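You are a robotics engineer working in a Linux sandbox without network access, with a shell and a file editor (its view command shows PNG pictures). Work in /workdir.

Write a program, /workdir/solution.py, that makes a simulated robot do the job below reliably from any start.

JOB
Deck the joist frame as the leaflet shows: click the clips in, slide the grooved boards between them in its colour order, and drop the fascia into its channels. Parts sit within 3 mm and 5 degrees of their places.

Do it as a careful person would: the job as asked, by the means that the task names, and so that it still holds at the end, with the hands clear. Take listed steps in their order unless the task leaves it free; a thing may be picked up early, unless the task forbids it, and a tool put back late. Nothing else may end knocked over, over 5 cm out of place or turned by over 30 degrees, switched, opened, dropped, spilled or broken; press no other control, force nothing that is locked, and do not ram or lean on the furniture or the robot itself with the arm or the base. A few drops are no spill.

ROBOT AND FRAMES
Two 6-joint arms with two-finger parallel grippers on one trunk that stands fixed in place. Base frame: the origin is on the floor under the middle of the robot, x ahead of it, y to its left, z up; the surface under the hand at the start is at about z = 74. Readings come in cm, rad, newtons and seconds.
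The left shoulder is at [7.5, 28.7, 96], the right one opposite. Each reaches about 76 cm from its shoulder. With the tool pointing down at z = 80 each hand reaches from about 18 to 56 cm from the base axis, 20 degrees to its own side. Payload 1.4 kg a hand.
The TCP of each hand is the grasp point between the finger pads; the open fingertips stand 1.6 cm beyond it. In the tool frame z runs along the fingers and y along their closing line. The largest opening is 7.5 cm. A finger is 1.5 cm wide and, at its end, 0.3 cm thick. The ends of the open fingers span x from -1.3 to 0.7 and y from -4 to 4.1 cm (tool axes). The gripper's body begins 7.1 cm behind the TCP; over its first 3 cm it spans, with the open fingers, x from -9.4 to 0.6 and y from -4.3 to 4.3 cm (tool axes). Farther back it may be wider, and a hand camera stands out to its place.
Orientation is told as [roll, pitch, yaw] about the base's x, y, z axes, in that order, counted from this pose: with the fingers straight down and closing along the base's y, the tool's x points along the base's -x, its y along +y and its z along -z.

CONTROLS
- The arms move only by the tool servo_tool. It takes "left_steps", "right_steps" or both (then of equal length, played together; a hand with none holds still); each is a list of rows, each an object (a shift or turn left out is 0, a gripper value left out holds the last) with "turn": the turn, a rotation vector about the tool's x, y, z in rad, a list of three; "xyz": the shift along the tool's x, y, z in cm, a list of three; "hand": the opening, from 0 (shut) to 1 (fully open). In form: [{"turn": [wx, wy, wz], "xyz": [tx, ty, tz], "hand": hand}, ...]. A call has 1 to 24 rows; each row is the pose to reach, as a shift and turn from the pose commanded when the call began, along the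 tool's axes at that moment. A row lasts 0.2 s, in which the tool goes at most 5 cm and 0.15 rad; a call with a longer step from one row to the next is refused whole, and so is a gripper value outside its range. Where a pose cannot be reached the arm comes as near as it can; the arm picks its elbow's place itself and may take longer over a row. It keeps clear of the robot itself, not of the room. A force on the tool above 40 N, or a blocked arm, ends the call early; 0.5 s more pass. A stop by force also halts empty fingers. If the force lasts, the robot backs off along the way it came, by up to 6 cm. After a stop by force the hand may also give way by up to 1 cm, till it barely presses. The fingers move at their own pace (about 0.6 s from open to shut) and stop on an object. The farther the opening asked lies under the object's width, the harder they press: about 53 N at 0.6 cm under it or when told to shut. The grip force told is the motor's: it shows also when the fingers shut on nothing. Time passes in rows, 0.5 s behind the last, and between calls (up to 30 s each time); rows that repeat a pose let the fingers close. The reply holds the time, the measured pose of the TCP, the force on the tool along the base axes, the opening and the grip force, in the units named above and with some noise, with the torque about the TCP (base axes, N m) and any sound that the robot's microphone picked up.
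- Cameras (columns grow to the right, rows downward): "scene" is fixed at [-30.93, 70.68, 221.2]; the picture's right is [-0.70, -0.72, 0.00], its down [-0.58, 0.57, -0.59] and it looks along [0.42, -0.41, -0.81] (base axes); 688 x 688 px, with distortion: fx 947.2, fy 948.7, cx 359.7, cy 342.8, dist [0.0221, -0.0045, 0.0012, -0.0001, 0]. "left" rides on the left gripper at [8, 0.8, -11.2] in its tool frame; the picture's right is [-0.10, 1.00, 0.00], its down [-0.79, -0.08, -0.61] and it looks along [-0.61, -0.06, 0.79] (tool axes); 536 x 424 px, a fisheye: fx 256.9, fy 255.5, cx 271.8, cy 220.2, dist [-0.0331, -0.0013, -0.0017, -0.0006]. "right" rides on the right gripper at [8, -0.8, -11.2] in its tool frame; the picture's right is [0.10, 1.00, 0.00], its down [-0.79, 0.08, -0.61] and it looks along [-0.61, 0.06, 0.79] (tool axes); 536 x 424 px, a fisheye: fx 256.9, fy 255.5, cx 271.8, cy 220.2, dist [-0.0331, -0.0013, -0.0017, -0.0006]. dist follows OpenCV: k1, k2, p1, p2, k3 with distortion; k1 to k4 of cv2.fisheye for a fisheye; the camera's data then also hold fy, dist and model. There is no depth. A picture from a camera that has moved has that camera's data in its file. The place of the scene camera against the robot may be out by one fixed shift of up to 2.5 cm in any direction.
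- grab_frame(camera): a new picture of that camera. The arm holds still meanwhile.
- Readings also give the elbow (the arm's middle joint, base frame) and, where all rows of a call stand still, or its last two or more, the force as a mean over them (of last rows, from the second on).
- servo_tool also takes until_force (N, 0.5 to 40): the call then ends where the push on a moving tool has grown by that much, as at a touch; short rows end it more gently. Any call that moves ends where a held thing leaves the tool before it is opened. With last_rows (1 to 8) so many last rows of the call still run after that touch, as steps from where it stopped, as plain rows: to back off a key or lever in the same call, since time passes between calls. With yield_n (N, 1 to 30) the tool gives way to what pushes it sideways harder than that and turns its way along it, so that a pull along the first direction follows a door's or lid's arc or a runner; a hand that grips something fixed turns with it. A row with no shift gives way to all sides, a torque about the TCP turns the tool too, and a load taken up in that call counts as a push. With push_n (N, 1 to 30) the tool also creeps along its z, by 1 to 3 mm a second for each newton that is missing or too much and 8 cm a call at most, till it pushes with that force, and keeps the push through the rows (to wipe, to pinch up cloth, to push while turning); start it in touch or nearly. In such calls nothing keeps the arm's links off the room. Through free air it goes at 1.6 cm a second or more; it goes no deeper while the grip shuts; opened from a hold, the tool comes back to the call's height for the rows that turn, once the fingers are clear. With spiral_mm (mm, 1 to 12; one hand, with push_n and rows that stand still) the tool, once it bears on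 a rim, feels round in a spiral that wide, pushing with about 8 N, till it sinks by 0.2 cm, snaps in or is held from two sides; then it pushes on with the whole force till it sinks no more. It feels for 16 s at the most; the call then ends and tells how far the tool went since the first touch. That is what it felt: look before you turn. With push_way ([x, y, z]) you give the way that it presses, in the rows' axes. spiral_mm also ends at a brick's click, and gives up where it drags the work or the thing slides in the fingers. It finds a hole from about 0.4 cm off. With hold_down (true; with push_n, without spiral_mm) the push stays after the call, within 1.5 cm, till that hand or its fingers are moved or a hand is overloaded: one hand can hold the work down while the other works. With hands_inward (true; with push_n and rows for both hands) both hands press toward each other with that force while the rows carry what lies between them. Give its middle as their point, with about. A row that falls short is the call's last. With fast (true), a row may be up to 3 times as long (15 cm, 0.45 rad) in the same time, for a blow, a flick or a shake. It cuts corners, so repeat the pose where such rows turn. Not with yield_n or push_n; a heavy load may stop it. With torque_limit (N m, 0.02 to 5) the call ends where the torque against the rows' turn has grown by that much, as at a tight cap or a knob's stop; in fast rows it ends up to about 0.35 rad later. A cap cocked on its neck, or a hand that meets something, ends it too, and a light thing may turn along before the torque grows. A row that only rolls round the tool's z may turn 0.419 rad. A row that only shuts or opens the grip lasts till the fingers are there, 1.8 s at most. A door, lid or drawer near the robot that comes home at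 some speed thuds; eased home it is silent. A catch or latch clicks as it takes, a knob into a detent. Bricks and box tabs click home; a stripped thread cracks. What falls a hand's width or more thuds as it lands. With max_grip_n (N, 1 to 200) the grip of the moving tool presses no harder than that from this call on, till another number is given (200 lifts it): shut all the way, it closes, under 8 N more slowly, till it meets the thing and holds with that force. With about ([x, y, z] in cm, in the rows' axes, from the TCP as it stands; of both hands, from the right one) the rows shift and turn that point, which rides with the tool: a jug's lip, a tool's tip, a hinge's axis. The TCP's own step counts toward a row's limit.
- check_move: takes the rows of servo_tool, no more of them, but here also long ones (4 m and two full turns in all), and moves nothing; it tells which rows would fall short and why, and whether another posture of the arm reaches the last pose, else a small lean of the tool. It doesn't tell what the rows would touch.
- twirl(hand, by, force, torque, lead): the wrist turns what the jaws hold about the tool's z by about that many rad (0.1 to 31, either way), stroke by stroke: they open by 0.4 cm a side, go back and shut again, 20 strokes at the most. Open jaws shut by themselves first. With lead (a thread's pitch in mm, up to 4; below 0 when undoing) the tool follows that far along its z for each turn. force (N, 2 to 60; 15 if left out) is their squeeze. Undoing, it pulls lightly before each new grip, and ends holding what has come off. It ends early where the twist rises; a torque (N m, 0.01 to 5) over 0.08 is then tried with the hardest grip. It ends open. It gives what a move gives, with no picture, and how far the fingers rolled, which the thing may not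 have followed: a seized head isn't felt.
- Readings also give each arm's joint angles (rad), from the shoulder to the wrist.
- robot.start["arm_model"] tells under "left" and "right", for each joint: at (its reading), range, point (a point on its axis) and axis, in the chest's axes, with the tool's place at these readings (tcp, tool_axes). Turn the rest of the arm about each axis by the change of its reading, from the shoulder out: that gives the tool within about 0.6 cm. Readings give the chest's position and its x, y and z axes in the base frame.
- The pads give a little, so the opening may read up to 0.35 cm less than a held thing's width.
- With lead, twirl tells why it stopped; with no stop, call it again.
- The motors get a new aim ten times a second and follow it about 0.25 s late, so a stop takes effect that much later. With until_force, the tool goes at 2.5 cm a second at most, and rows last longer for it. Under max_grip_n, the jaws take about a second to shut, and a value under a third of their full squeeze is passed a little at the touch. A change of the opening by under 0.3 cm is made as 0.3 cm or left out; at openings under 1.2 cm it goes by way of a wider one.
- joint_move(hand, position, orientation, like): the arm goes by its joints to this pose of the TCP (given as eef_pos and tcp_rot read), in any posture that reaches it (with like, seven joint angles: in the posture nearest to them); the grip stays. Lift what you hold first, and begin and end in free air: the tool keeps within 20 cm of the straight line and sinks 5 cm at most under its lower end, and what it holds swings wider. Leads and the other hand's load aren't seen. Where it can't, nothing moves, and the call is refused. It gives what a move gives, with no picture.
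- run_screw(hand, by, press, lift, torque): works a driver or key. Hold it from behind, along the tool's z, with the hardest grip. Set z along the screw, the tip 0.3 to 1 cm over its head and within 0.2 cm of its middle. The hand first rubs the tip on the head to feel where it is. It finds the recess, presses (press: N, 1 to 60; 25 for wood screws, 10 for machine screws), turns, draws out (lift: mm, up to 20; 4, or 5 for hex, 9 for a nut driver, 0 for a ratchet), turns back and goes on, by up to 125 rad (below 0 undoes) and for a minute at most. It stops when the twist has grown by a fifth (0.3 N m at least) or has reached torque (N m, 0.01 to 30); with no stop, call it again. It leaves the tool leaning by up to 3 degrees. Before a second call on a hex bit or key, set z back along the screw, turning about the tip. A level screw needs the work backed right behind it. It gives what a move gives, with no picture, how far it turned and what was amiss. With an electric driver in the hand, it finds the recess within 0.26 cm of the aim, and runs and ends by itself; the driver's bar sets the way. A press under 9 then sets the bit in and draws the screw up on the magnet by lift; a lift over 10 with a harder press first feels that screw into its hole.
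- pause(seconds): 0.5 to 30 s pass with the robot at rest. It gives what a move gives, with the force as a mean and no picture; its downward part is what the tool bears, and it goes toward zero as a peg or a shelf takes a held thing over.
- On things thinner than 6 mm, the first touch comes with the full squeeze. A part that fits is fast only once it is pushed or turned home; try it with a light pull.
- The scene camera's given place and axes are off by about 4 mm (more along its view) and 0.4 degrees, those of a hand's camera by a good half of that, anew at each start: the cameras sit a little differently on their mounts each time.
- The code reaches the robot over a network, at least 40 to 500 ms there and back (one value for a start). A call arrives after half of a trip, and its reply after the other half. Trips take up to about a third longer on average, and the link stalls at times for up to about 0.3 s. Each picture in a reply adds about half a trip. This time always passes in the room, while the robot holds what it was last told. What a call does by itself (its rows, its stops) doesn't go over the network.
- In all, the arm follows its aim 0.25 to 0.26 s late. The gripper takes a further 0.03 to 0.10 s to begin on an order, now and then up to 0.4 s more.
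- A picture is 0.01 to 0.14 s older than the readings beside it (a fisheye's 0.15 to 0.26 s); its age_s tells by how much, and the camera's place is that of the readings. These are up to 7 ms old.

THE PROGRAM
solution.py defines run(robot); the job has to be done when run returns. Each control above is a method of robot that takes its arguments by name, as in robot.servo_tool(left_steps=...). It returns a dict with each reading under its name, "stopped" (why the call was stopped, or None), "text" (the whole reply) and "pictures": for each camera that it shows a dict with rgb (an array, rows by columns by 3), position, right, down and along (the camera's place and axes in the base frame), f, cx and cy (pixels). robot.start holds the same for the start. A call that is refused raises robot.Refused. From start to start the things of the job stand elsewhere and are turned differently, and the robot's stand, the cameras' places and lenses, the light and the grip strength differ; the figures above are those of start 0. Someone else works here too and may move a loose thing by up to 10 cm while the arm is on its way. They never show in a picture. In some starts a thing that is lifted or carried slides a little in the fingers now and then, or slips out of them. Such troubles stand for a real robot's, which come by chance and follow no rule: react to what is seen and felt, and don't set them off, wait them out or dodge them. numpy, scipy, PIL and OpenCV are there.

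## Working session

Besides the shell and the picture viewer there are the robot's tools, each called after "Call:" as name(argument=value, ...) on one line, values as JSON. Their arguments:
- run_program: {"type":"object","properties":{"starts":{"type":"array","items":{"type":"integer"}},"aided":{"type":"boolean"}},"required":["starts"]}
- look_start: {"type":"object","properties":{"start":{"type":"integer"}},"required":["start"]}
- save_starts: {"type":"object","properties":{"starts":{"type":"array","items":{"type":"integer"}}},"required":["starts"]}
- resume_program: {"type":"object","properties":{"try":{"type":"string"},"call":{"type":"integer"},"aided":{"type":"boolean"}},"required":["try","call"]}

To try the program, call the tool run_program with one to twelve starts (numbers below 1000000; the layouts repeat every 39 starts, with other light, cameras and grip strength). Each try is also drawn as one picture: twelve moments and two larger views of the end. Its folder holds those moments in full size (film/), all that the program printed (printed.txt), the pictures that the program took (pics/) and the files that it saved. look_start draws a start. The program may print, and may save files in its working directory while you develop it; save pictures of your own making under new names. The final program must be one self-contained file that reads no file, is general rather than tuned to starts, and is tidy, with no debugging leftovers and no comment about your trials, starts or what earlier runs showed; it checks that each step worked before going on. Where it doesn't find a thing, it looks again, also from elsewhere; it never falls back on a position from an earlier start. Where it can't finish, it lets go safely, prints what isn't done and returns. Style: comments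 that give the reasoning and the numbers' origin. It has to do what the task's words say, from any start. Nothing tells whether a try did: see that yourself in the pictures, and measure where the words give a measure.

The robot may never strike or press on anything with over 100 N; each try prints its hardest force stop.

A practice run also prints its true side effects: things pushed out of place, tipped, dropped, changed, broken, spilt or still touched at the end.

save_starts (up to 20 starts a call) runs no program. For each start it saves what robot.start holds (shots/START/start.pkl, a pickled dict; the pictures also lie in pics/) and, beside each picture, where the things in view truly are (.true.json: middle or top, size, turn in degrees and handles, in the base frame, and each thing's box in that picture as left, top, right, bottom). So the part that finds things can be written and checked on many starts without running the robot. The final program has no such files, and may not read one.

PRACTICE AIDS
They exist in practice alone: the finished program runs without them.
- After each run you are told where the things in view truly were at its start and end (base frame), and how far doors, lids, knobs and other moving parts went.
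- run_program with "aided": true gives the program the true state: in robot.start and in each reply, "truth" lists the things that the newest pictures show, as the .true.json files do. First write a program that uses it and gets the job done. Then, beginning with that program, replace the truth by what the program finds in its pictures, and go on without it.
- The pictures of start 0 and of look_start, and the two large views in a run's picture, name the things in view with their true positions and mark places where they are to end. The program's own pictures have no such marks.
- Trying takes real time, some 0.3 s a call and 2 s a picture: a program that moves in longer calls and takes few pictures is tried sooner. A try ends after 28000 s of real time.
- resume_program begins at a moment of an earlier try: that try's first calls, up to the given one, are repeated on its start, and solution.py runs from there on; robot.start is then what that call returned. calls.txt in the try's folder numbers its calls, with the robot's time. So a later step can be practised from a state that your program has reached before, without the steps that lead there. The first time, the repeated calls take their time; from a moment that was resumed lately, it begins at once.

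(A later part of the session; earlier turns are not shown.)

```bash
cd /workdir && cat src/60_clips.py
```

```text
# ---------------------------------------------------------------------------
# Clips
# ---------------------------------------------------------------------------

# The fingertips pinch the fin just above the wings, which end 1.34 cm up, and a little before its middle.
CLIP_GRIP, CLIP_GAP = (-0.35, 0, 1.5), 1.7
CLIP_LEANS = range(10, 55, 5)
SLOTS = [(x, y) for x in (JOIST_X, -JOIST_X) for y in SLOT_YS]  # the leaflet's order: far joist first
# The tenon has about a millimetre of play, as much as the arm's aim strays. After a miss, aim off by that.
AIMS_OFF = np.array([(0, 0), (0.12, 0), (0.18, 0), (0.1, 0.1), (0.1, -0.1), (-0.05, 0)])


def clip_grasp(place, lean, above=0.0):
    return place @ shift(z=above) @ tool_at(CLIP_GRIP, lean) @ inv(FINGERTIP)


def between_pads(T):
    """A held thing's pose in tool axes as the pads leave it: centred, and turned about the closing line only."""
    return shift(T[0, 3], 0, T[2, 3]) @ spin(pitch=np.degrees(np.arctan2(T[0, 2], T[2, 2])))


def facing_away(T):
    """Of a symmetric thing's two headings, the one that points away from the robot."""
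    return T @ spin(yaw=180) if T[0, 0] < 0 else T


class Clipper:
    """Takes clips from the holder by their fins and clicks them into the joists."""

    def __init__(self, room):
        self.room = room
        self.hand = self.held = self.origin = self.target = None
        self.failures = []  # (hand, slot) for each clip that did not click, and (hand, seat) for each that would not come out

    def slot_pose(self, slot):
        return self.room.frame @ shift(*slot)

    def seat_pose(self, seat):
        return facing_away(self.room.holder.T @ shift(*seat))

    def grips(self, spot):
        """The (hand, lean) pairs that can stand over this slot or seat and at it, with what each costs."""
        room, costs = self.room, {}
        place, on = (self.slot_pose(spot), 'frame') if spot in SLOTS else (self.seat_pose(spot), room.holder)
        for hand, lean in itertools.product(room.hands, CLIP_LEANS):
            low = clip_grasp(place, lean)
            if room.clearance(hand, low, CLIP_GAP, [on]) > 1.2 and hand.reaches(low) and hand.reaches(shift(z=3.5) @ low) and \
                    (on == 'frame' or room.in_sight(hand, shift(z=1.5) @ low, on, on.T) > 0.75):
                # Much lean flattens the camera's view, a stretched arm is soft, and far across it crowds the other.
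                costs[hand, lean] = abs(lean - 28) / 10 + hand.strain(low) + 0.1 * max(0, hand.mirror * place[1, 3] - 5)
                if on == 'frame':  # the robot judges the command, which a press takes far back towards its body
                    pressed = hand.as_true(hand.bent(hand.as_read(low), (inv(low) @ place)[:3, 3], [24])[0])
                    costs[hand, lean] += max(0, 1.5 - hand.off_body(pressed, 0))
                else:  # an arm that reaches far swerves as it rises, and drags the holder
                    costs[hand, lean] += 0.5 * max(0, norm(low[:3, 3] - hand.arm.pivots[1]) - 58)
                costs[hand, lean] += 4 * self.failures.count((hand, spot))
        return costs

    def route(self, slot):
        """The next hop (source, hand, lean, target) of a clip on its way to this slot.

        Where no hand reaches both ends, the clip is first stood loose in a free slot, there to be taken anew.
        """
        room = self.room
        free = {s: self.grips(s) for s in SLOTS if s not in room.clicked}
        if not room.parked:
            room.find(room.holder)
        sources = {s: self.grips(s) for s in room.parked or room.holder.seats}

        def hops(first, second):
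            return [(first[grip] + second[grip], grip) for grip in first if grip in second]

        options = []
        for source, grips in sources.items():
            options += [(cost, source, *grip, slot) for cost, grip in hops(grips, free[slot])]
            for relay in free:
                onward = [cost for cost, _ in hops(free[relay], free[slot])]
                if relay != slot and relay not in room.parked and onward:
                    extra = min(onward) + (5 if relay[0] == slot[0] else 9)
                    options += [(cost + extra, source, *grip, relay) for cost, grip in hops(grips, free[relay])]
        if not options:
            raise Setback('no hand can bring a clip to its slot')
        return min(options, key=lambda option: option[0])[1:]

    def take(self, spot, hand, lean):
        """Pull a clip out of the holder or a slot, and note its pose in tool axes."""
        room, parked = self.room, spot in SLOTS

        def place():
            return self.slot_pose(spot) @ shift(z=0.1) if parked else self.seat_pose(spot)

        def sight():
            return room.need_frame(hand, hand.look()) if parked else room.sight(hand, room.holder)

        room.travel(hand, hand.drawn_in(clip_grasp(place(), lean, 4 if parked else 5)), CLIP_GAP)
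        sight()
        # Line up 0.8 cm over the fin's top, then come down astride it.
        for _ in range(2):
            hand.settle(clip_grasp(place(), lean, 1.8), 0.15, above=0.3)
            sight()
            if norm((clip_grasp(place(), lean) - hand.pose)[:2, 3]) < 0.25:
                break
        hand.settle(clip_grasp(place(), lean), 0.25, 3, 0.2)
        print('  grasp off', show(inv(place()) @ hand.pose @ FINGERTIP))  #DBG
        hand.grip(0)
        if not 0.35 < hand.gap < 0.9:
            self.let_go(hand)
            raise Setback('the fingers missed the fin')
        self.hand, self.held, self.origin = hand, between_pads(inv(hand.pose) @ place()), hand.pose
        print('  held', show(self.held), 'tip', show(inv(self.held) @ FINGERTIP))  #DBG
        hand.load, hand.cargo = hand.gap, np.zeros((0, 3))
        stock, low = room.parked if parked else room.holder.seats, hand.aim
        stock.remove(spot)
        hand.slide(3 * UP, pace=0.9, rest=0)
        if (hand.pose - self.origin)[2, 3] < CLIP_TENON:  # pulled further, it would take the holder along
            hand.follow([low], pace=0.9)
            self.let_go(hand)
            stock.append(spot)
            self.failures.append((hand, spot))
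            raise Setback('the clip binds in its seat')

    def let_go(self, hand):
        hand.grip(CLIP_GAP)
        hand.slide(3 * UP - hand.pose[:3, 2], pace=1.5)

    def sight_held(self, place):
        """Picture of frame and held clip: corrects the hand and the clip's pose in it, and gives that from this place."""
        hand = self.hand
        view, guess = hand.look(), inv(hand.mount) @ self.held
        fit = refine(view, silhouette(view, guess, CLIP_PARTS), guess, (0.12, 0.03, 0.12, 0.5, 2, 0.5), (5, 3, 2, 2))
        print(f'   clip {fit.share:.2f}/{fit.count} moved {show(inv(guess) @ fit.T)}')  #DBG
        if fit.share > 0.6:
            self.held = hand.mount @ fit.T
        view.cover(apply(inv(hand.mount) @ self.held, corners(CLIP_BOX)), 2)
        self.room.need_frame(hand, view)
        return self.offset(place)

    def offset(self, place):
        print('  clip at', show(inv(place) @ self.hand.pose @ self.held))  #DBG
        return (inv(place) @ self.hand.pose @ self.held)[:3, 3]

    def strain(self, slot):
        """What it costs the arm to hold its clip over this slot."""
        return self.hand.strain(self.slot_pose(slot) @ shift(z=3) @ inv(self.held), 0.5)

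    def set(self, slot, click):
        """Stand the held clip in a slot, and push it home if it is to stay there."""
        room, hand = self.room, self.hand
        room.travel(hand, hand.drawn_in(self.slot_pose(slot) @ shift(z=4.5) @ inv(self.held)), height=CLEAR + 4)
        self.sight_held(self.slot_pose(slot))
        if self.strain(slot) == np.inf:  # only this picture tells how the wrist stands over there
            return
        hover = shift(z=CLIP_TENON + 0.45) @ inv(self.held)
        aim, swerve = hand.aimed_off(self.slot_pose(slot) @ hover, self.held, 0), 0
        for aim_off in AIMS_OFF:
            place = self.slot_pose(slot) @ shift(*(aim_off - 0.7 * swerve))
            for _ in range(4):
                hand.come_down(aim)
                off = self.sight_held(place)
                aim = hand.aimed_off(place @ shift(z=CLIP_TENON + 0.45) @ inv(self.held), self.held, 0.02)
                if norm(off[:2] / (0.12, 0.09)) < 1 and off[2] < CLIP_TENON + 0.9:
                    break
            # Unclicked, the clip stands 0.2 cm high. On the rim, this command makes a push of about 5 N.
            hand.slide(-(off[2] + 0.1) * UP, pace=0.5)
            landed = self.offset(place)
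            if landed[2] < 0.7:
                break
            swerve = (landed - off)[:2]  # it will do much the same next time
            print('! rim')  #DBG
            hand.slide(2.5 * UP, pace=1, rest=0)
        else:
            raise Setback('the clip does not find its slot')
        hand.sounds.clear()
        for force in (22, 30):  # it takes 15 to 18 N
            if click and 'snap' not in hand.sounds:
                hand.press(self.held[:3, 3], force)
        self.let_go(hand)
        (room.clicked if 'snap' in hand.sounds else room.parked).append(slot)

    def fit(self, slot):
        for _ in range(5):
            if not (self.hand and self.hand.load):
                source, hand, lean, self.target = self.route(slot)
                print('HOP', source, hand.side, lean, self.target)  #DBG
                self.take(source, hand, lean)
            if self.strain(self.target) == np.inf:
                self.target = min((s for s in SLOTS if s not in self.room.clicked + self.room.parked), key=self.strain)
            self.set(self.target, self.target == slot)
            if slot in self.room.clicked:
                self.failures = []
                return
            if self.target == slot:
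                self.failures.append((self.hand, slot))
        raise Setback('the clip does not click')

    def put_back(self):
        if self.hand and self.hand.load:
            self.room.travel(self.hand, shift(z=4) @ self.origin, height=CLEAR + 4)
            self.hand.settle(shift(z=1) @ self.origin)
            self.let_go(self.hand)
```

```bash
cd /workdir && cat src/00_head.py src/10_geom.py src/30_parts.py src/89_dev.py build.sh final.sh
```

```text
"""Deck a joist frame: eight clips, three grooved boards (grey, beige, red, from the left) and the fascia.

The arms' readings are off by millimetres and degrees, so every fine move is steered by the hand cameras, which
fit the parts' known shapes to their pictures. Each step checks its result, and is tried anew after a setback.
"""
import contextlib
import functools
import heapq
import itertools
import re

import cv2
import numpy as np
from scipy.spatial.transform import Rotation
import pickle  #DBG
np.set_printoptions(linewidth=200, suppress=True, precision=2)  #DBG
LOG = []  #DBG

# ---------------------------------------------------------------------------
# Poses: 4x4 matrices, lengths in cm, angles in degrees unless said otherwise
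# ---------------------------------------------------------------------------

inv = np.linalg.inv
norm = np.linalg.norm
UP = np.array([0.0, 0.0, 1.0])
DOWN = np.diag([-1.0, 1.0, -1.0])  # tool axes at roll = pitch = yaw = 0


class Setback(Exception):
    """A step did not work; the text says what was seen."""


class Slip(Setback):
    """A held thing has left the fingers."""


def pose(p=(0, 0, 0), R=None):
    T = np.eye(4)
    T[:3, 3] = p
    if R is not None:
        T[:3, :3] = R
    return T


def shift(x=0.0, y=0.0, z=0.0):
    return pose((x, y, z))


def spin(roll=0.0, pitch=0.0, yaw=0.0):
    return pose(R=Rotation.from_euler('xyz', [roll, pitch, yaw], degrees=True).as_matrix())


def tool_at(p, lean=0.0, yaw=0.0):
    """Tool pose with the fingers leaning forward from the vertical by `lean`."""
    return pose(p) @ spin(0, -lean, yaw) @ pose(R=DOWN)


def turned(rotvec):
    return Rotation.from_rotvec(rotvec).as_matrix()


def rotvec(R):
    return Rotation.from_matrix(R[:3, :3]).as_rotvec()


def apply(T, points):
    return np.asarray(points, float) @ T[:3, :3].T + T[:3, 3]


def between(A, B, part):
    return pose(A[:3, 3] + part * (B - A)[:3, 3], turned(part * rotvec(B[:3, :3] @ A[:3, :3].T)) @ A[:3, :3])


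def heading(T):
    return np.degrees(np.arctan2(T[1, 0], T[0, 0]))


def tilt(T):
    return np.degrees(np.arccos(np.clip(T[2, 2], -1, 1)))


def corners(box):
    return np.array([(x, y, z) for x in box[0] for y in box[1] for z in box[2]], float)


def grown(box, margin):
    return np.array(box, float) + (-margin, margin)


def levelled(camera, seen, height):
    """The camera's true pose, given a thing that it has `seen` and that lies level at this height."""
    up = camera[:3, :3] @ seen[:3, 2]
    axis = np.cross(up, (0, 0, 1))
    camera = pose(camera[:3, 3], turned(axis / (norm(axis) + 1e-12) * np.arccos(min(up[2], 1))) @ camera[:3, :3])
    return shift(z=height - (camera @ seen)[2, 3]) @ camera


def distance_to_box(points, T, box):
    local, (low, high) = apply(inv(T), points), np.array(box, float).T
    return norm(np.maximum(np.maximum(low - local, local - high), 0), axis=-1)


def show(T):  #DBG
    return f"{T[:3, 3]} {Rotation.from_matrix(T[:3, :3]).as_euler('xyz', degrees=True)}"  #DBG


# ---------------------------------------------------------------------------
# The kit's measures, taken from pictures of it from several sides
# ---------------------------------------------------------------------------

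TABLE = 74.0
# Frame axes: origin on the joists' top amid the eight slots, x towards the back stop, y to the left.
FRAME_HEIGHT = 5.0
JOIST_X, JOIST_HALF = 5.0, 1.91
SLOT_YS = (9.6, 3.2, -3.2, -9.6)
SLOT_HALF = (0.8, 0.3)
RAIL_IN, RAIL_OUT, RAIL_FRONT, RAIL_BACK = 11.52, 13.67, -8.55, 10.45
STOP_X, STOP_TOP = 8.55, 2.9
CHANNEL_FRONT, CHANNEL_TOP = -10.65, -1.0
FRAME_BOXES = [((CHANNEL_FRONT, RAIL_BACK), (-RAIL_OUT, RAIL_OUT), (-FRAME_HEIGHT, 0)),
               ((-8.5, RAIL_BACK), (-RAIL_IN, RAIL_IN), (0, STOP_TOP))]
FRAME_SOLIDS = [((x - JOIST_HALF, x + JOIST_HALF), (-RAIL_IN, RAIL_IN), (-FRAME_HEIGHT, 0)) for x in (-JOIST_X, JOIST_X)] + \
               [((RAIL_FRONT, RAIL_BACK), y, (-FRAME_HEIGHT, 0)) for y in ((-RAIL_OUT, -RAIL_IN), (RAIL_IN, RAIL_OUT))] + \
               [((STOP_X, RAIL_BACK), (-RAIL_IN, RAIL_IN), (-FRAME_HEIGHT, STOP_TOP))]
LEAFLET_BOX = ((17, 35), (-34, 16), (-FRAME_HEIGHT, 22))  # it stands behind the frame and leans away
# The robot's own platform and shoulders, in base axes, with the margin that it keeps from them.
ROBOT_BOXES = [((-15, 16), (-45.5, 45.5), (TABLE, 90))] + [((0, 10.5), (y - 4.5, y + 4.5), (90, 104)) for y in (-30, 30)]
BOARD, GROOVE = (17.0, 5.6, 2.5), (-1.57, -0.82)  # the grooves' heights count from the board's top
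STANDING, FALLEN = (25.6, 1.6, 7.5), (25.6, 7.5, 1.6)  # the fascia's size either way
HOME = 0.15  # a board counts as home this near the back stop: half of what the job allows
# Holder axes: origin amid its top, x along the clips' fins.
HOLDER_SEATS = [(x, y) for x in (-2.5, 2.5) for y in (5.7, 1.9, -1.9, -5.7)]
# Clip axes: origin where the fin stands on the wood, x along the fin.
CLIP_TOP, CLIP_TENON = 2.45, 1.2
CLIP_BOX = ((-1.3, 1.3), (-0.95, 0.95), (-CLIP_TENON, CLIP_TOP))


def prism(plan, heights):
    """Corners of an upright prism whose plan is mirrored about x and y."""
    return np.array([(a * x, b * y, z) for x, y in plan for a in (1, -1) for b in (1, -1) for z in heights])


CLIP_PARTS = [prism([(0.77, 0.29)], (-CLIP_TENON, 0)),          # tenon
              prism([(0.81, 0.34), (1.3, 0.1)], (0, CLIP_TOP)),  # fin
              prism([(0.55, 0.94), (1.3, 0.6)], (1.14, 1.34))]   # wings


def clip_solids(x, y, z=0.0):
    """Boxes round a standing clip's fin and wings, with 1.5 mm to spare."""
    return [((x - 1.45, x + 1.45), (y - 0.45, y + 0.45), (z - 0.2, z + CLIP_TOP + 0.15)),
            ((x - 1.45, x + 1.45), (y - 1.1, y + 1.1), (z + 0.95, z + 1.55))]


def laid_box(lane, short, spare=0.0):
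    """The box round a board that lies in a lane, this far short of the back stop."""
    return grown(((STOP_X - short - BOARD[0], STOP_X - short), (lane - BOARD[1] / 2, lane + BOARD[1] / 2), (0, BOARD[2])), spare)


def frame_shape(extra_solids=(), extra_edges=()):
    edges = list(extra_edges)
    for x in (-JOIST_X, JOIST_X):
        for s in (-1, 1):
            edges.append(((x + s * JOIST_HALF, -RAIL_IN, 0), (x + s * JOIST_HALF, RAIL_IN, 0), (-s, 0, 0), 30))
            for y in SLOT_YS:
                dx, dy = s * SLOT_HALF[0], s * SLOT_HALF[1]
                edges.append(((x - 0.6, y + dy, 0), (x + 0.6, y + dy, 0), (0, s, 0), 4))
                edges.append(((x + dx, y - 0.1, 0), (x + dx, y + 0.1, 0), (s, 0, 0), 1))
    for s in (-1, 1):
        inner, outer = s * RAIL_IN, s * RAIL_OUT
        edges += [((RAIL_FRONT, outer, 0), (RAIL_BACK, outer, 0), (0, -s, 0), 30),
                  ((-3, inner, 0), (3, inner, 0), (0, s, 0), 10),
                  ((RAIL_FRONT, inner, 0), (-7, inner, 0), (0, s, 0), 3),
                  ((RAIL_FRONT, inner, 0), (RAIL_FRONT, outer, 0), (1, 0, 0), 5),
                  ((STOP_X, inner, STOP_TOP), (RAIL_BACK, inner, STOP_TOP), (0, -s, 0), 3)]
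    edges.append(((STOP_X, -RAIL_IN, STOP_TOP), (STOP_X, RAIL_IN, STOP_TOP), (1, 0, 0), 24))
    return Shape(edges, WOOD, FRAME_SOLIDS + list(extra_solids))


def blackness(colours):
    """1 for the clips' colour, which has under half of the table's brightness and none of the wood's hue."""
    green, red, _ = np.moveaxis(shade(colours), -1, 0)
    return np.clip((-0.45 - green) / 0.3, 0, 1) * (red < 0.35)


class Thing:
    """A loose box on the table. Its axes start amid its top; `T` is where it was last seen.

    `colour` is the shade of its top, and `spread` how far its hue may stray from that. Its edges show `inset`
    inside their places: they are slightly rounded, and blur eats into a dark thing.
    """

    def __init__(self, name, size, tint, colour, spread=0.12, inset=0.03):
        self.name, self.size, self.tint, self.colour = name, size, tint, np.array(colour)
        self.spread, self.inset = spread, inset
        self.groove = GROOVE if size == BOARD else ()
        self.seats = []  # where clips stand on it
        self.T = None

    @property
    def box(self):
        length, width, height = self.size
        return (-length / 2, length / 2), (-width / 2, width / 2), (-height, 0)

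    @property
    def height(self):
        return TABLE + self.size[2]

    @property
    def solids(self):
        return [box for seat in self.seats for box in clip_solids(*seat)]

    def rest_at(self, T):
        self.T = shift(*T[:2, 3], self.height) @ spin(yaw=heading(T))

    def shape(self, seen=None):
        """The top's edges. Given its pose before the camera, those over a side in sight go by brightness."""
        edges, half = [], np.array([self.size[0] / 2, self.size[1] / 2, 0])
        for axis in (0, 1):
            run = half * np.eye(3)[1 - axis]
            for out in (np.eye(3)[axis], -np.eye(3)[axis]):
                edges.append((half * out - run, half * out + run, -out, max(6, int(3 * self.size[1 - axis]))))
        shape = Shape(edges, self.tint, self.solids)
        if seen is not None:
            ways = inv(seen)[:3, 3] - shape.points
            # The side's height as an angle; 0.008 rad are two pixels.
            shape.tints[self.size[2] * (ways * -shape.bright).sum(1) / (ways ** 2).sum(1) > 0.008] = LIGHT
        return shape

    def likeness(self, colours):
        # The arms' shadows can halve the brightness, but leave the hue alone.
        own = np.exp(-0.5 * norm((shade(colours) - self.colour) / (0.6, self.spread, self.spread), axis=-1) ** 2)
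        return np.maximum(own, blackness(colours)) if self.seats else own

    def cues(self):
        """Colours to expect: its own on its top, and black amid each clip."""
        points = self.shape().points
        cues = [(self.likeness, np.vstack([0.4 * points, 0.8 * points]))]
        return cues + [(blackness, np.array([(x, y, CLIP_TOP / 2) for x, y in self.seats]))] * bool(self.seats)

    def shows(self, view, fit):
        """Whether a fit has most of the outline in sight, on edges and round the right colours."""
        ratings = []
        for rate, spots in self.cues():
            spots = apply(fit.T, spots)
            pixels = view.project(spots[view.shows(spots)])
            ratings.append(np.quantile(rate(sample(view.colour, pixels)), 0.7) if len(pixels) else 0)
        print(f'   {self.name} {fit.share:.2f}/{fit.count} like', np.array(ratings))  #DBG
        return fit.count > 0.55 * len(self.shape().points) and fit.share > 0.75 and min(ratings) > 0.3


# Outline of the open right gripper as its camera sees it (tool axes; the left one is its mirror
# image): per finger the pad's far edge and the outer edge, each from the tip back.
FINGER_OUTLINES = {
    -1: ([(0.26, -3.78, 1.79), (-1.15, -3.75, 1.04), (-4.47, -3.92, -2.98)],
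         [(0.58, -4.02, 1.59), (0.60, -4.50, -1.19), (0.52, -6.12, -4.90), (0.35, -6.27, -6.10)]),
    1: ([(0.33, 3.82, 1.73), (-0.75, 3.74, 1.39), (-5.04, 3.97, -3.61)],
        [(0.64, 4.01, 1.44), (0.64, 4.48, -1.20), (0.65, 6.28, -5.55)])}
FULL_GAP = 7.5
FINGERTIP = shift(0.6, 0, 1.6)  # its corner on the camera's side, the lowest point of a leaning finger
POINT = shift(0.26, 0, 1.79)    # that of an upright one


def finger_lines(mirror, gap):
    """Per finger: its side (+-1 along the tool's y) and both outlines at this opening."""
    for side, lines in FINGER_OUTLINES.items():
        closing = (0, side * (gap - FULL_GAP) / 2, 0)
        yield side * mirror, [(np.array(line) + closing) * (1, mirror, 1) for line in lines]


def hand_hull(mirror, gap):
    """Balls (centre in tool axes, radius) round the camera, its bracket, the wrist, the fingers and the body."""
    balls = [(8.8, -0.7 * mirror, -12.3, 2.0), (4, 0, -13, 1.0), (0, 0, -21, 4.5)]
    for s in (-1, 1):
        balls += [(x, s * (gap / 2 + r), z, r) for x, z, r in ((0, 1.3, 0.15), (0.2, -1.2, 0.4), (-2.6, -1.2, 0.4),
                                                               (0, -3.5, 0.8), (-0.6, -5.5, 1.2), (-6, -5.5, 1.2))]
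        balls.append((-8.4, s * 3.3, -8, 1.2))
    return np.array(balls)


def hand_boxes(gap):
    """Boxes (tool axes) round the fingers' ends, their roots, the body, the wrist and the camera."""
    tips, roots = gap / 2 + 0.9, gap / 2 + 2.6
    return [((-3.4, 0.9), (-tips, tips), (-1.3, 1.9)), ((-6.5, 0.9), (-roots, roots), (-7, -1.3)),
            ((-9.6, 2), (-5, 5), (-10.5, -6.5)), ((-6, 6), (-6, 6), (-28, -10.5)), ((0, 10.3), (-2.3, 2.3), (-14, -10.6))]


def finger_shape(mirror, gap):
    edges = []
    for side, lines in finger_lines(mirror, gap):
        for line, bright in zip(lines, (-side, side)):
            for a, b in zip(line, line[1:]):
                edges.append((a + 0.1 * (b - a), b - 0.1 * (b - a), (0, bright, 0), 8))
    return Shape(edges, LIGHT)


import glob, io, os, sys, time, traceback  #DBG
class Counter:  #DBG
    def __init__(s, robot): s.robot, s.n, s.start, s.t, s.marks, s.truth = robot, 0, robot.start, 0, [], None  #DBG
    def __getattr__(s, name):  #DBG
        if name == 'Refused': return s.robot.Refused  #DBG
        def call(**k):  #DBG
            s.n += 1; r = getattr(s.robot, name)(**k); s.last = name; s.t = r.get('time_s', s.t); s.truth = r.get('truth', s.truth); return r  #DBG
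        return call  #DBG
class Pk(pickle.Pickler):  #DBG
    def persistent_id(s, o): return 'robot' if isinstance(o, Counter) else ('cls:' + o.__name__ if isinstance(o, type) and globals().get(o.__name__) is o and o.__name__ not in ('Rotation',) else None)  #DBG
def mark(room, label=''):  #DBG
    c = room.left.robot  #DBG
    if c.last != 'servo_tool': return  #DBG
    for h in room.hands: h.reply = {k: v for k, v in h.reply.items() if k != 'pictures'}  #DBG
    Pk(open(f'ck_{c.t:.1f}.pkl', 'wb')).dump((c.n, room)); print(f'MARK {label} call {c.n} t {c.t}')  #DBG
def load_room(path, c):  #DBG
    class U(pickle.Unpickler):  #DBG
        def persistent_load(s, p): return c if p == 'robot' else globals()[p[4:]]  #DBG
    return U(open(path, 'rb')).load()  #DBG
def dev_room(robot):  #DBG
    c = Counter(robot); t = robot.start['time_s']  #DBG
    if t == 0: return Room(c)  #DBG
    start = os.getcwd().split('_start')[-1]  #DBG
    c.n, room = load_room(sorted(glob.glob(f'/workdir/runs/*_start{start}/ck_{t:.1f}.pkl'))[-1], c)  #DBG
    class Fresh: start = pickle.load(open('/workdir/shots/4/start.pkl', 'rb'))  #DBG
    fresh = Room(Fresh)  #DBG
    for a, b in [(room, fresh)] + list(zip(room.hands, fresh.hands)) + list(zip(room.loose, fresh.loose)):  #DBG
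        for k, v in vars(b).items(): vars(a).setdefault(k, v)  #DBG
    for h in room.hands: h.note(robot.start)  #DBG
    return room  #DBG
def dev_run(robot, job):  #DBG
    out = sys.stdout; sys.stdout = open('trace.txt', 'w', buffering=1); t0 = time.time()  #DBG
    try: job(dev_room(robot))  #DBG
    except Exception: traceback.print_exc(file=sys.stdout); print(traceback.format_exc()[-600:], file=out)  #DBG
    finally:  #DBG
        sys.stdout = out; pickle.dump(LOG, open('log.pkl', 'wb'))  #DBG
        print(''.join(l for l in open('trace.txt') if l.startswith('!')), f'{len(LOG)} pics {time.time() - t0:.0f}s')  #DBG
#!/bin/bash
# usage: build.sh [experiment.py]   (debug build)
cd /workdir; cat src/[0-9]*.py > core.py; cp core.py solution.py
if [ -n "$1" ]; then cat $1 >> solution.py; fi
python -c "import ast;ast.parse(open('solution.py').read())"
#!/bin/bash
# the deliverable: no debug lines
cd /workdir; python - <<'P'
import glob,re,ast
s=''.join(open(f).read() for f in sorted(glob.glob('src/[0-9]*.py')))
s=''.join(l for l in s.splitlines(True) if not l.rstrip().endswith('#DBG'))
s=re.sub(r'\n{4,}','\n\n\n',s).rstrip()+'\n'
ast.parse(s); open('solution.py','w').write(s); print(s.count('\n'),'lines')
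P
```

```bash
cd /workdir && cat src/50_room.py
```

```text
# ---------------------------------------------------------------------------
# The work place: what is where
# ---------------------------------------------------------------------------

# Tool poses (x, y, z, lean) of the left hand from which its camera overlooks the table; the right
# hand's are their mirror images. An idle hand waits further out, so that the other can reach across the middle.
LOOKOUTS = [(31, 27, 102, 22), (25, 27, 102, 0), (36, 10, 102, 22), (38, 40, 100, 25), (26, 8, 102, 0), (28, 22, 90, -15)]
ASIDE = (28, 45, 102, 15)
# The fascia, 7.5 cm high, is the tallest thing on the table; fingers and load pass 2.5 cm over it.
CLEAR = TABLE + 10
TABLE_TOP = ((-30, 24), (-52, 41), (-8, 6))  # in frame axes; what lies further off belongs to other work


class Room:
    """Both hands and all that they have seen. The frame is screwed down, so it anchors every pose."""

    def __init__(self, robot):
        self.left, self.right = self.hands = Hand(robot, 'left'), Hand(robot, 'right')
        self.frame = None
        self.holder = Thing('clip holder', (10, 16, 2), WOOD, (-0.05, 0.19, 0.33))
        self.fascia = Thing('fascia', STANDING, LIGHT, (0.55, 0.0, 0.0))
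        self.grey = Thing('grey board', BOARD, WARM, (-0.05, 0.06, 0.09), spread=0.05)
        self.beige = Thing('beige board', BOARD, WOOD, (0.15, 0.18, 0.37))
        self.red = Thing('red board', BOARD, RED, (-0.8, 0.65, 0.28), spread=0.18, inset=0.055)
        self.loose = [self.fascia, self.red, self.holder, self.beige, self.grey]  # the plainest to see first
        self.holder.seats = list(HOLDER_SEATS)
        self.parked = []                  # slots in which a clip stands loose
        self.clicked = []                 # slots in which a clip is home
        self.laid = {}                    # lanes with a board, and how far it is from home

    def other(self, hand):
        return self.left if hand is self.right else self.right

    # -- getting about ------------------------------------------------------

    def clearance(self, hand, T, gap, but=()):
        """Least distance of the hand in this pose from the things on the table and the robot's body."""
        balls = hand_hull(hand.mirror, gap)
        boxes = [(self.frame, LEAFLET_BOX)]
        boxes += [(self.frame, box) for box in FRAME_BOXES if 'frame' not in but]
        boxes += [(thing.T, box) for thing in self.loose if thing.T is not None and thing not in but
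                  for box in [thing.box] + thing.solids]
        centres = apply(T, balls[:, :3])
        return min(hand.off_body(T, gap), *((distance_to_box(centres, place, box) - balls[:, 3]).min() for place, box in boxes))

    def in_sight(self, hand, T, thing, place):
        """How much of the outline of a thing at this place the others leave in sight of a hand at T."""
        points, eye = apply(place, thing.shape().points), (T @ hand.mount)[:3, 3]
        hidden = [behind(apply(inv(other), points), apply(inv(other), eye), [grown(box, 0.6)]) for other, box in self.obstacles(thing)]
        return 1 - np.any(hidden, 0).mean()

    def travel(self, hand, target, gap=None, **options):
        """Like go, but the other hand makes way first."""
        other = self.other(hand)
        aside = self.lookout(other, ASIDE)
        if norm(other.pose[:3, 3] - aside[:3, 3]) > 4:
            self.go(other, aside)
        self.go(hand, target, gap, **options)

    def way(self, hand, target, height):
        """Poses that lead up to `height` (of the TCP), across, and down to the target."""
        if norm(hand.pose[:2, 3] - target[:2, 3]) < 3 and norm(rotvec(inv(hand.pose) @ target)) < 0.5:
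            return [target]
        up, over = (hand.drawn_in(shift(z=height - T[2, 3]) @ T) if T[2, 3] < height else None for T in (hand.pose, target))
        way = [up, *hand.crossing(hand.pose if up is None else up, target if over is None else over), over, target]
        return [T for T in way if T is not None]

    def go(self, hand, target, gap=None, height=CLEAR + 2, pace=4.5):
        arrived = hand.move(*self.way(hand, target, height), gap=gap, pace=pace, rest=2)
        if not arrived and (hand.reply['stopped'] or norm((hand.pose - target)[:3]) > 1.5):
            raise Setback(f'the {hand.side} arm was stopped on its way')
        # In free air the tool is within a centimetre of its true command, whatever a press has left over.
        if norm(hand.aim[:3, 3] - hand.reading[:3, 3]) > 1.0:
            hand.aim = hand.reading

    def lookout(self, hand, where=LOOKOUTS[0]):
        x, y, z, lean = where
        return tool_at((x, -hand.mirror * y, z), lean)

    def withdraw(self, gap=None):
        """Both hands to their lookouts. The one that reaches further across goes first, or the other would bar its way."""
        for hand in sorted(self.hands, key=lambda hand: -hand.mirror * hand.pose[1, 3]):
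            if norm((hand.pose - self.lookout(hand))[:3]) > 1.2:
                self.go(hand, self.lookout(hand))
            if gap is not None and abs(hand.gap - gap) > 0.5 and not hand.load:
                hand.grip(gap)

    def tamp(self, spot, force):
        """Push down on this spot (frame axes) with shut fingertips."""
        def tool(lean, above=0.0):
            return self.frame @ tool_at(spot + above * UP, lean) @ inv(FINGERTIP)

        costs = {(hand, lean): abs(lean - 22) / 10 + hand.strain(tool(lean)) + hand.strain(tool(lean, 3)) + 0.1 * max(0, hand.mirror * spot[1])
                 for hand in self.hands for lean in range(10, 50, 5) if self.clearance(hand, tool(lean), 0, ['frame']) > 1}
        if min(costs.values(), default=np.inf) == np.inf:
            raise Setback('no hand reaches the part that stands proud')
        hand, lean = min(costs, key=costs.get)
        print('TAMP', spot, hand.side, lean)  #DBG
        self.travel(hand, tool(lean, 3), 0)
        for above in (1.2, 0.5, 0.5):
            self.sight_frame(hand, hand.look())
            hand.come_down(hand.aimed_off(tool(lean, above), FINGERTIP, 0.03))
        hand.slide(((tool(lean) - hand.pose)[2, 3] - 0.5) * UP, pace=0.5)
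        print('  tip', (inv(self.frame) @ hand.pose @ FINGERTIP)[:3, 3] - spot)  #DBG
        hand.press(FINGERTIP[:3, 3], force)
        hand.slide(4 * UP, pace=1.5)

    # -- the frame ----------------------------------------------------------

    def fittings(self, but=None):
        """Boxes round the clips and boards on the frame, `but` the board in this lane."""
        solids = [box for slot in self.parked + self.clicked for box in clip_solids(*slot)]
        return solids + [laid_box(lane, short, 0 if short < HOME else 0.2) for lane, short in self.laid.items() if lane != but]

    def frame_edges(self, camera):
        """Boards that are home hide much of the frame, but serve in its stead: their tops are brighter than their sides."""
        eye, edges = (inv(self.frame) @ camera)[:3, 3], []
        for (tail, nose), sides, (_, top) in (laid_box(lane, 0) for lane, short in self.laid.items() if short < HOME):
            edges += [((tail, y, top), (nose, y, top), (0, -out, 0), 16) for y, out in zip(sides, (-1, 1)) if out * (eye[1] - y) > 3]
            if tail - eye[0] > 3:
                edges.append(((tail, sides[0] + 0.5, top), (tail, sides[1] - 0.5, top), (1, 0, 0), 6))
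        return frame_shape(self.fittings(), edges)

    def spot_frame(self, hand, view):
        """The frame's pose before the camera, or None. The wrist may be tilted by 6 degrees from its reading."""
        shape, guesses = frame_shape(), []
        for roll in (-4, 0, 4):
            for pitch in (-4, 0, 4):
                camera = pose(hand.camera[:3, 3], (spin(roll, pitch) @ hand.camera)[:3, :3])
                merit, T = sweep(view, camera, TABLE + FRAME_HEIGHT, shape, np.arange(-9, 10, 3))[0]
                guesses.append((merit, inv(camera) @ T))
        guesses.sort(key=lambda guess: -guess[0])
        fit = max((search(view, shape, T, (1.5, 1.5, 1.5, 3, 3, 3), 8) for _, T in guesses[:4]), key=Fit.hits)
        print('spot frame', fit.share, fit.count)  #DBG
        return fit.T if fit.share > 0.75 and fit.count > 150 else None

    def sight_frame(self, hand, view):
        """Correct the hand's pose by the frame in its picture; tells whether the frame showed."""
        shape, fits = self.frame_edges(hand.camera), []
        for camera, starts in ((hand.camera, 1), (hand.camera, 8), (hand.reading @ hand.mount, 16)):
            fits.append(search(view, shape, inv(camera) @ self.frame, (1, 1, 1, 3, 3, 3), starts=starts))
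            if fits[-1].share > 0.85:
                break
        fit = max(fits, key=Fit.hits)
        # A few edges are easily mismatched, so they may not put the hand further from its reading than it ever strays.
        strayed = norm((self.frame @ inv(hand.mount @ fit.T) - hand.reading)[:3, 3] / (1.8, 2.6, 2.0)) > 1
        good = fit.share > 0.7 and fit.count > (120 if strayed else 40)
        if good:
            hand.correct(self.frame @ inv(fit.T))
        print(f'   frame {fit.share:.2f}/{fit.count} {"" if good else "BAD "}offset {hand.offset} twist {np.degrees(rotvec(hand.twist))}')  #DBG
        return good

    def need_frame(self, hand, view):
        """Where the frame must show and does not, the hand takes its bearings anew from its lookout, and the step starts over."""
        if not self.sight_frame(hand, view):
            self.go(hand, self.lookout(hand))
            self.sight_frame(hand, hand.look())
            raise Setback('the frame does not show')

    def survey(self):
        """Calibrate both cameras and anchor the frame."""
        sightings = []
        for hand in self.hands:
            self.go(hand, self.lookout(hand), FULL_GAP)
        for hand in self.hands:
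            calibrated = False
            for where in LOOKOUTS:
                if where != LOOKOUTS[0]:
                    self.travel(hand, self.lookout(hand, where))
                calibrated = calibrated or hand.calibrate()
                view = hand.look()
                seen = self.spot_frame(hand, view)
                if calibrated and seen is not None:
                    sightings.append((hand, view, inv(seen), hand.reading))
                    break
            else:
                raise Setback(f'the {hand.side} camera does not find the joist frame')
        # A hand's position reads far better than its turn, so the line between the hands gives the frame's heading.
        in_frame = np.array([(camera @ inv(hand.mount))[:2, 3] for hand, _, camera, _ in sightings])
        as_read = np.array([reading[:2, 3] for *_, reading in sightings])
        self.frame = spin(yaw=np.angle(complex(*(as_read[0] - as_read[1])) / complex(*(in_frame[0] - in_frame[1])), True))
        self.frame[:3, 3] = (*(as_read.mean(0) - self.frame[:2, :2] @ in_frame.mean(0)), TABLE + FRAME_HEIGHT)
        print('frame', show(self.frame))  #DBG
        for hand, view, camera, reading in sightings:
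            camera = self.frame @ camera
            hand.correct(camera, reading)
            # The commonest hue before the frame and beside it is the bare table's.
            top, seen = view.from_above(view.colour, camera, TABLE)
            off = np.abs(GRID - self.frame[:2, 3] + (4, 0))
            cells = top[seen & (off[..., 0] < 20) & (off[..., 1] < 36) & ((off[..., 0] > 13) | (off[..., 1] > 16))]
            hues = shade(cells)[:, 1:]
            alike = max((norm(hues - hue, axis=1) < 0.06 for hue in hues[::50]), key=np.sum)
            balance = np.median(cells[alike], 0) / MID
            hand.table_colour = hand.table_colour * balance
            view.colour /= balance
            print('table', hand.table_colour, alike.mean())  #DBG
        # The boards lie to the left of the frame, holder and fascia to its right.
        for hand, view, camera, _ in sightings[::-1]:
            self.spot(view, self.frame @ camera, [t for t in self.loose if (t.size == BOARD) == (hand is self.left)])

    # -- loose things -------------------------------------------------------

    def obstacles(self, thing):
        """Poses and boxes of the frame and the other loose things."""
        return [(self.frame, box) for box in FRAME_BOXES] + \
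               [(other.T, other.box) for other in self.loose if other is not thing and other.T is not None]

    def on_table(self, thing, T):
        """The leaflet's drawings could pass for parts, and its white margin for a fascia that reaches up to it."""
        spots = apply(T, corners(thing.box) * (thing is self.fascia))
        return distance_to_box(T[:3, 3], self.frame, TABLE_TOP) == 0 and distance_to_box(spots, self.frame, LEAFLET_BOX).min() > 3

    def spot(self, view, camera, things):
        """Look all over one picture for these things."""
        free = view.free
        for thing in things:
            # What stands higher than its top hides it, and what is nearly as high could be taken for it.
            view.free = free.copy()
            for T, (x, y, (low, high)) in self.obstacles(thing):
                low = max(low, thing.height - 0.6 - T[2, 3])
                if low < high:
                    view.cover(apply(inv(camera) @ T, corners((x, y, (low, high)))), 1)

            def fitted(T):
                return refine(view, thing.shape(T), T, (1, 1, 0.3, 1, 1, 4), (8, 6, 4, 3, 2, 2))

            found = sweep(view, camera, thing.height, thing.shape(), np.arange(-90, 90, 4), thing.cues(), 5)
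            fits = [fitted(inv(camera) @ T) for _, T in found]
            best = max(fits, key=Fit.merit)
            if best.share < 0.95:
                fits += [fitted(best.T @ shift(along)) for along in np.arange(-6, 6.1, 1.5)]
            fits = [fit for fit in fits if self.on_table(thing, camera @ fit.T) and thing.shows(view, fit)]
            if fits:
                thing.rest_at(camera @ max(fits, key=Fit.merit).T)
                print('spotted', thing.name, show(thing.T))  #DBG
        view.free = free

    def review(self):
        """Somebody else works here too: see from the lookouts whether the loose things are still where they were."""
        self.withdraw(FULL_GAP)
        views = [(hand, hand.look()) for hand in self.hands]
        views = [(hand.camera, view) for hand, view in views if self.sight_frame(hand, view)]
        for thing in self.loose:
            shares = []
            for camera, view in views if thing.T is not None else []:
                view.blocks = [(inv(camera) @ T, [box]) for T, box in self.obstacles(thing)]
                fit = search(view, thing.shape(inv(camera) @ thing.T), inv(camera) @ thing.T, (0.5, 0.5, 0.2, 1, 1, 2), 6)
                if fit.count > 0.5 * len(thing.shape().points):
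                    shares.append(fit.share)
            print('   review', thing.name, np.array(shares))  #DBG
            if shares and max(shares) < 0.55:
                thing.T = None
        for camera, view in views:
            view.blocks = []
            self.spot(view, camera, [thing for thing in self.loose if thing.T is None])

    def find(self, thing):
        """Go from lookout to lookout until the thing is seen. A fascia that stands nowhere may have fallen over."""
        hands, views = self.hands if thing.size == BOARD else self.hands[::-1], []
        for hand, where in itertools.product(hands, LOOKOUTS):
            if thing.T is None and hand.reaches(self.lookout(hand, where)):
                self.travel(hand, self.lookout(hand, where), FULL_GAP)
                view = hand.look()
                self.sight_frame(hand, view)
                views.append((view, hand.camera))
                self.spot(*views[-1], [thing])
        if thing.T is None and thing is self.fascia:
            thing.size = FALLEN if thing.size == STANDING else STANDING
            for view, camera in views:
                if thing.T is None:
                    self.spot(view, camera, [thing])
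        if thing.T is None:
            raise Setback(f'the {thing.name} is nowhere to be seen')

    def sight(self, hand, thing):
        """From close by: update where the thing lies, and the hand's tilt and height by it."""
        view, narrow = hand.look(), thing.size == STANDING
        anchored = thing is self.fascia and self.sight_frame(hand, view)
        guess, before = inv(hand.camera) @ thing.T, thing.T
        view.blocks = [(inv(hand.camera) @ T, [grown(box, 0.3)]) for T, box in self.obstacles(thing)]
        for starts in (1, 8):
            fit = search(view, thing.shape(guess), guess, (1, 1, 0.4, 2, 1, 4) if narrow else (1, 1, 0.7, 2, 2, 4), starts=starts)
            if fit.share > 0.85:
                break
        if thing.groove and 0.5 < fit.share < 0.8:  # its grain can drown the faint edges of the grey one
            second = track(view, thing, fit.T, (0.3, 0.3, 0.3, 1, 1, 1.5))
            fit = second if second.share > 0.78 else fit
        moved = inv(guess) @ fit.T
        print(f'   {thing.name} {fit.share:.2f}/{fit.count} moved', show(moved))  #DBG
        # It lies level, and the wrist is never 11 degrees from its reading.
        tipped = not narrow and tilt(hand.reading @ hand.mount @ fit.T) > 11
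        if tipped or fit.count < 0.3 * len(thing.shape().points) or fit.share < (0.6 if narrow else 0.72):
            thing.T = None
            raise Setback(f'the {thing.name} is not where it was')
        if narrow:
            # Seen end on, it tells little but its heading and its place between the fingers.
            thing.T = thing.T @ shift(y=moved[1, 3]) @ spin(yaw=heading(moved))
        else:
            if not anchored:
                hand.correct(levelled(hand.camera, fit.T, thing.height))
            thing.rest_at(hand.camera @ fit.T)
        print('   at', show(thing.T), 'twist', np.degrees(rotvec(hand.twist)))  #DBG
        if norm((thing.T - before)[:2, 3]) > 2.5:
            raise Setback(f'the {thing.name} has been moved')
```

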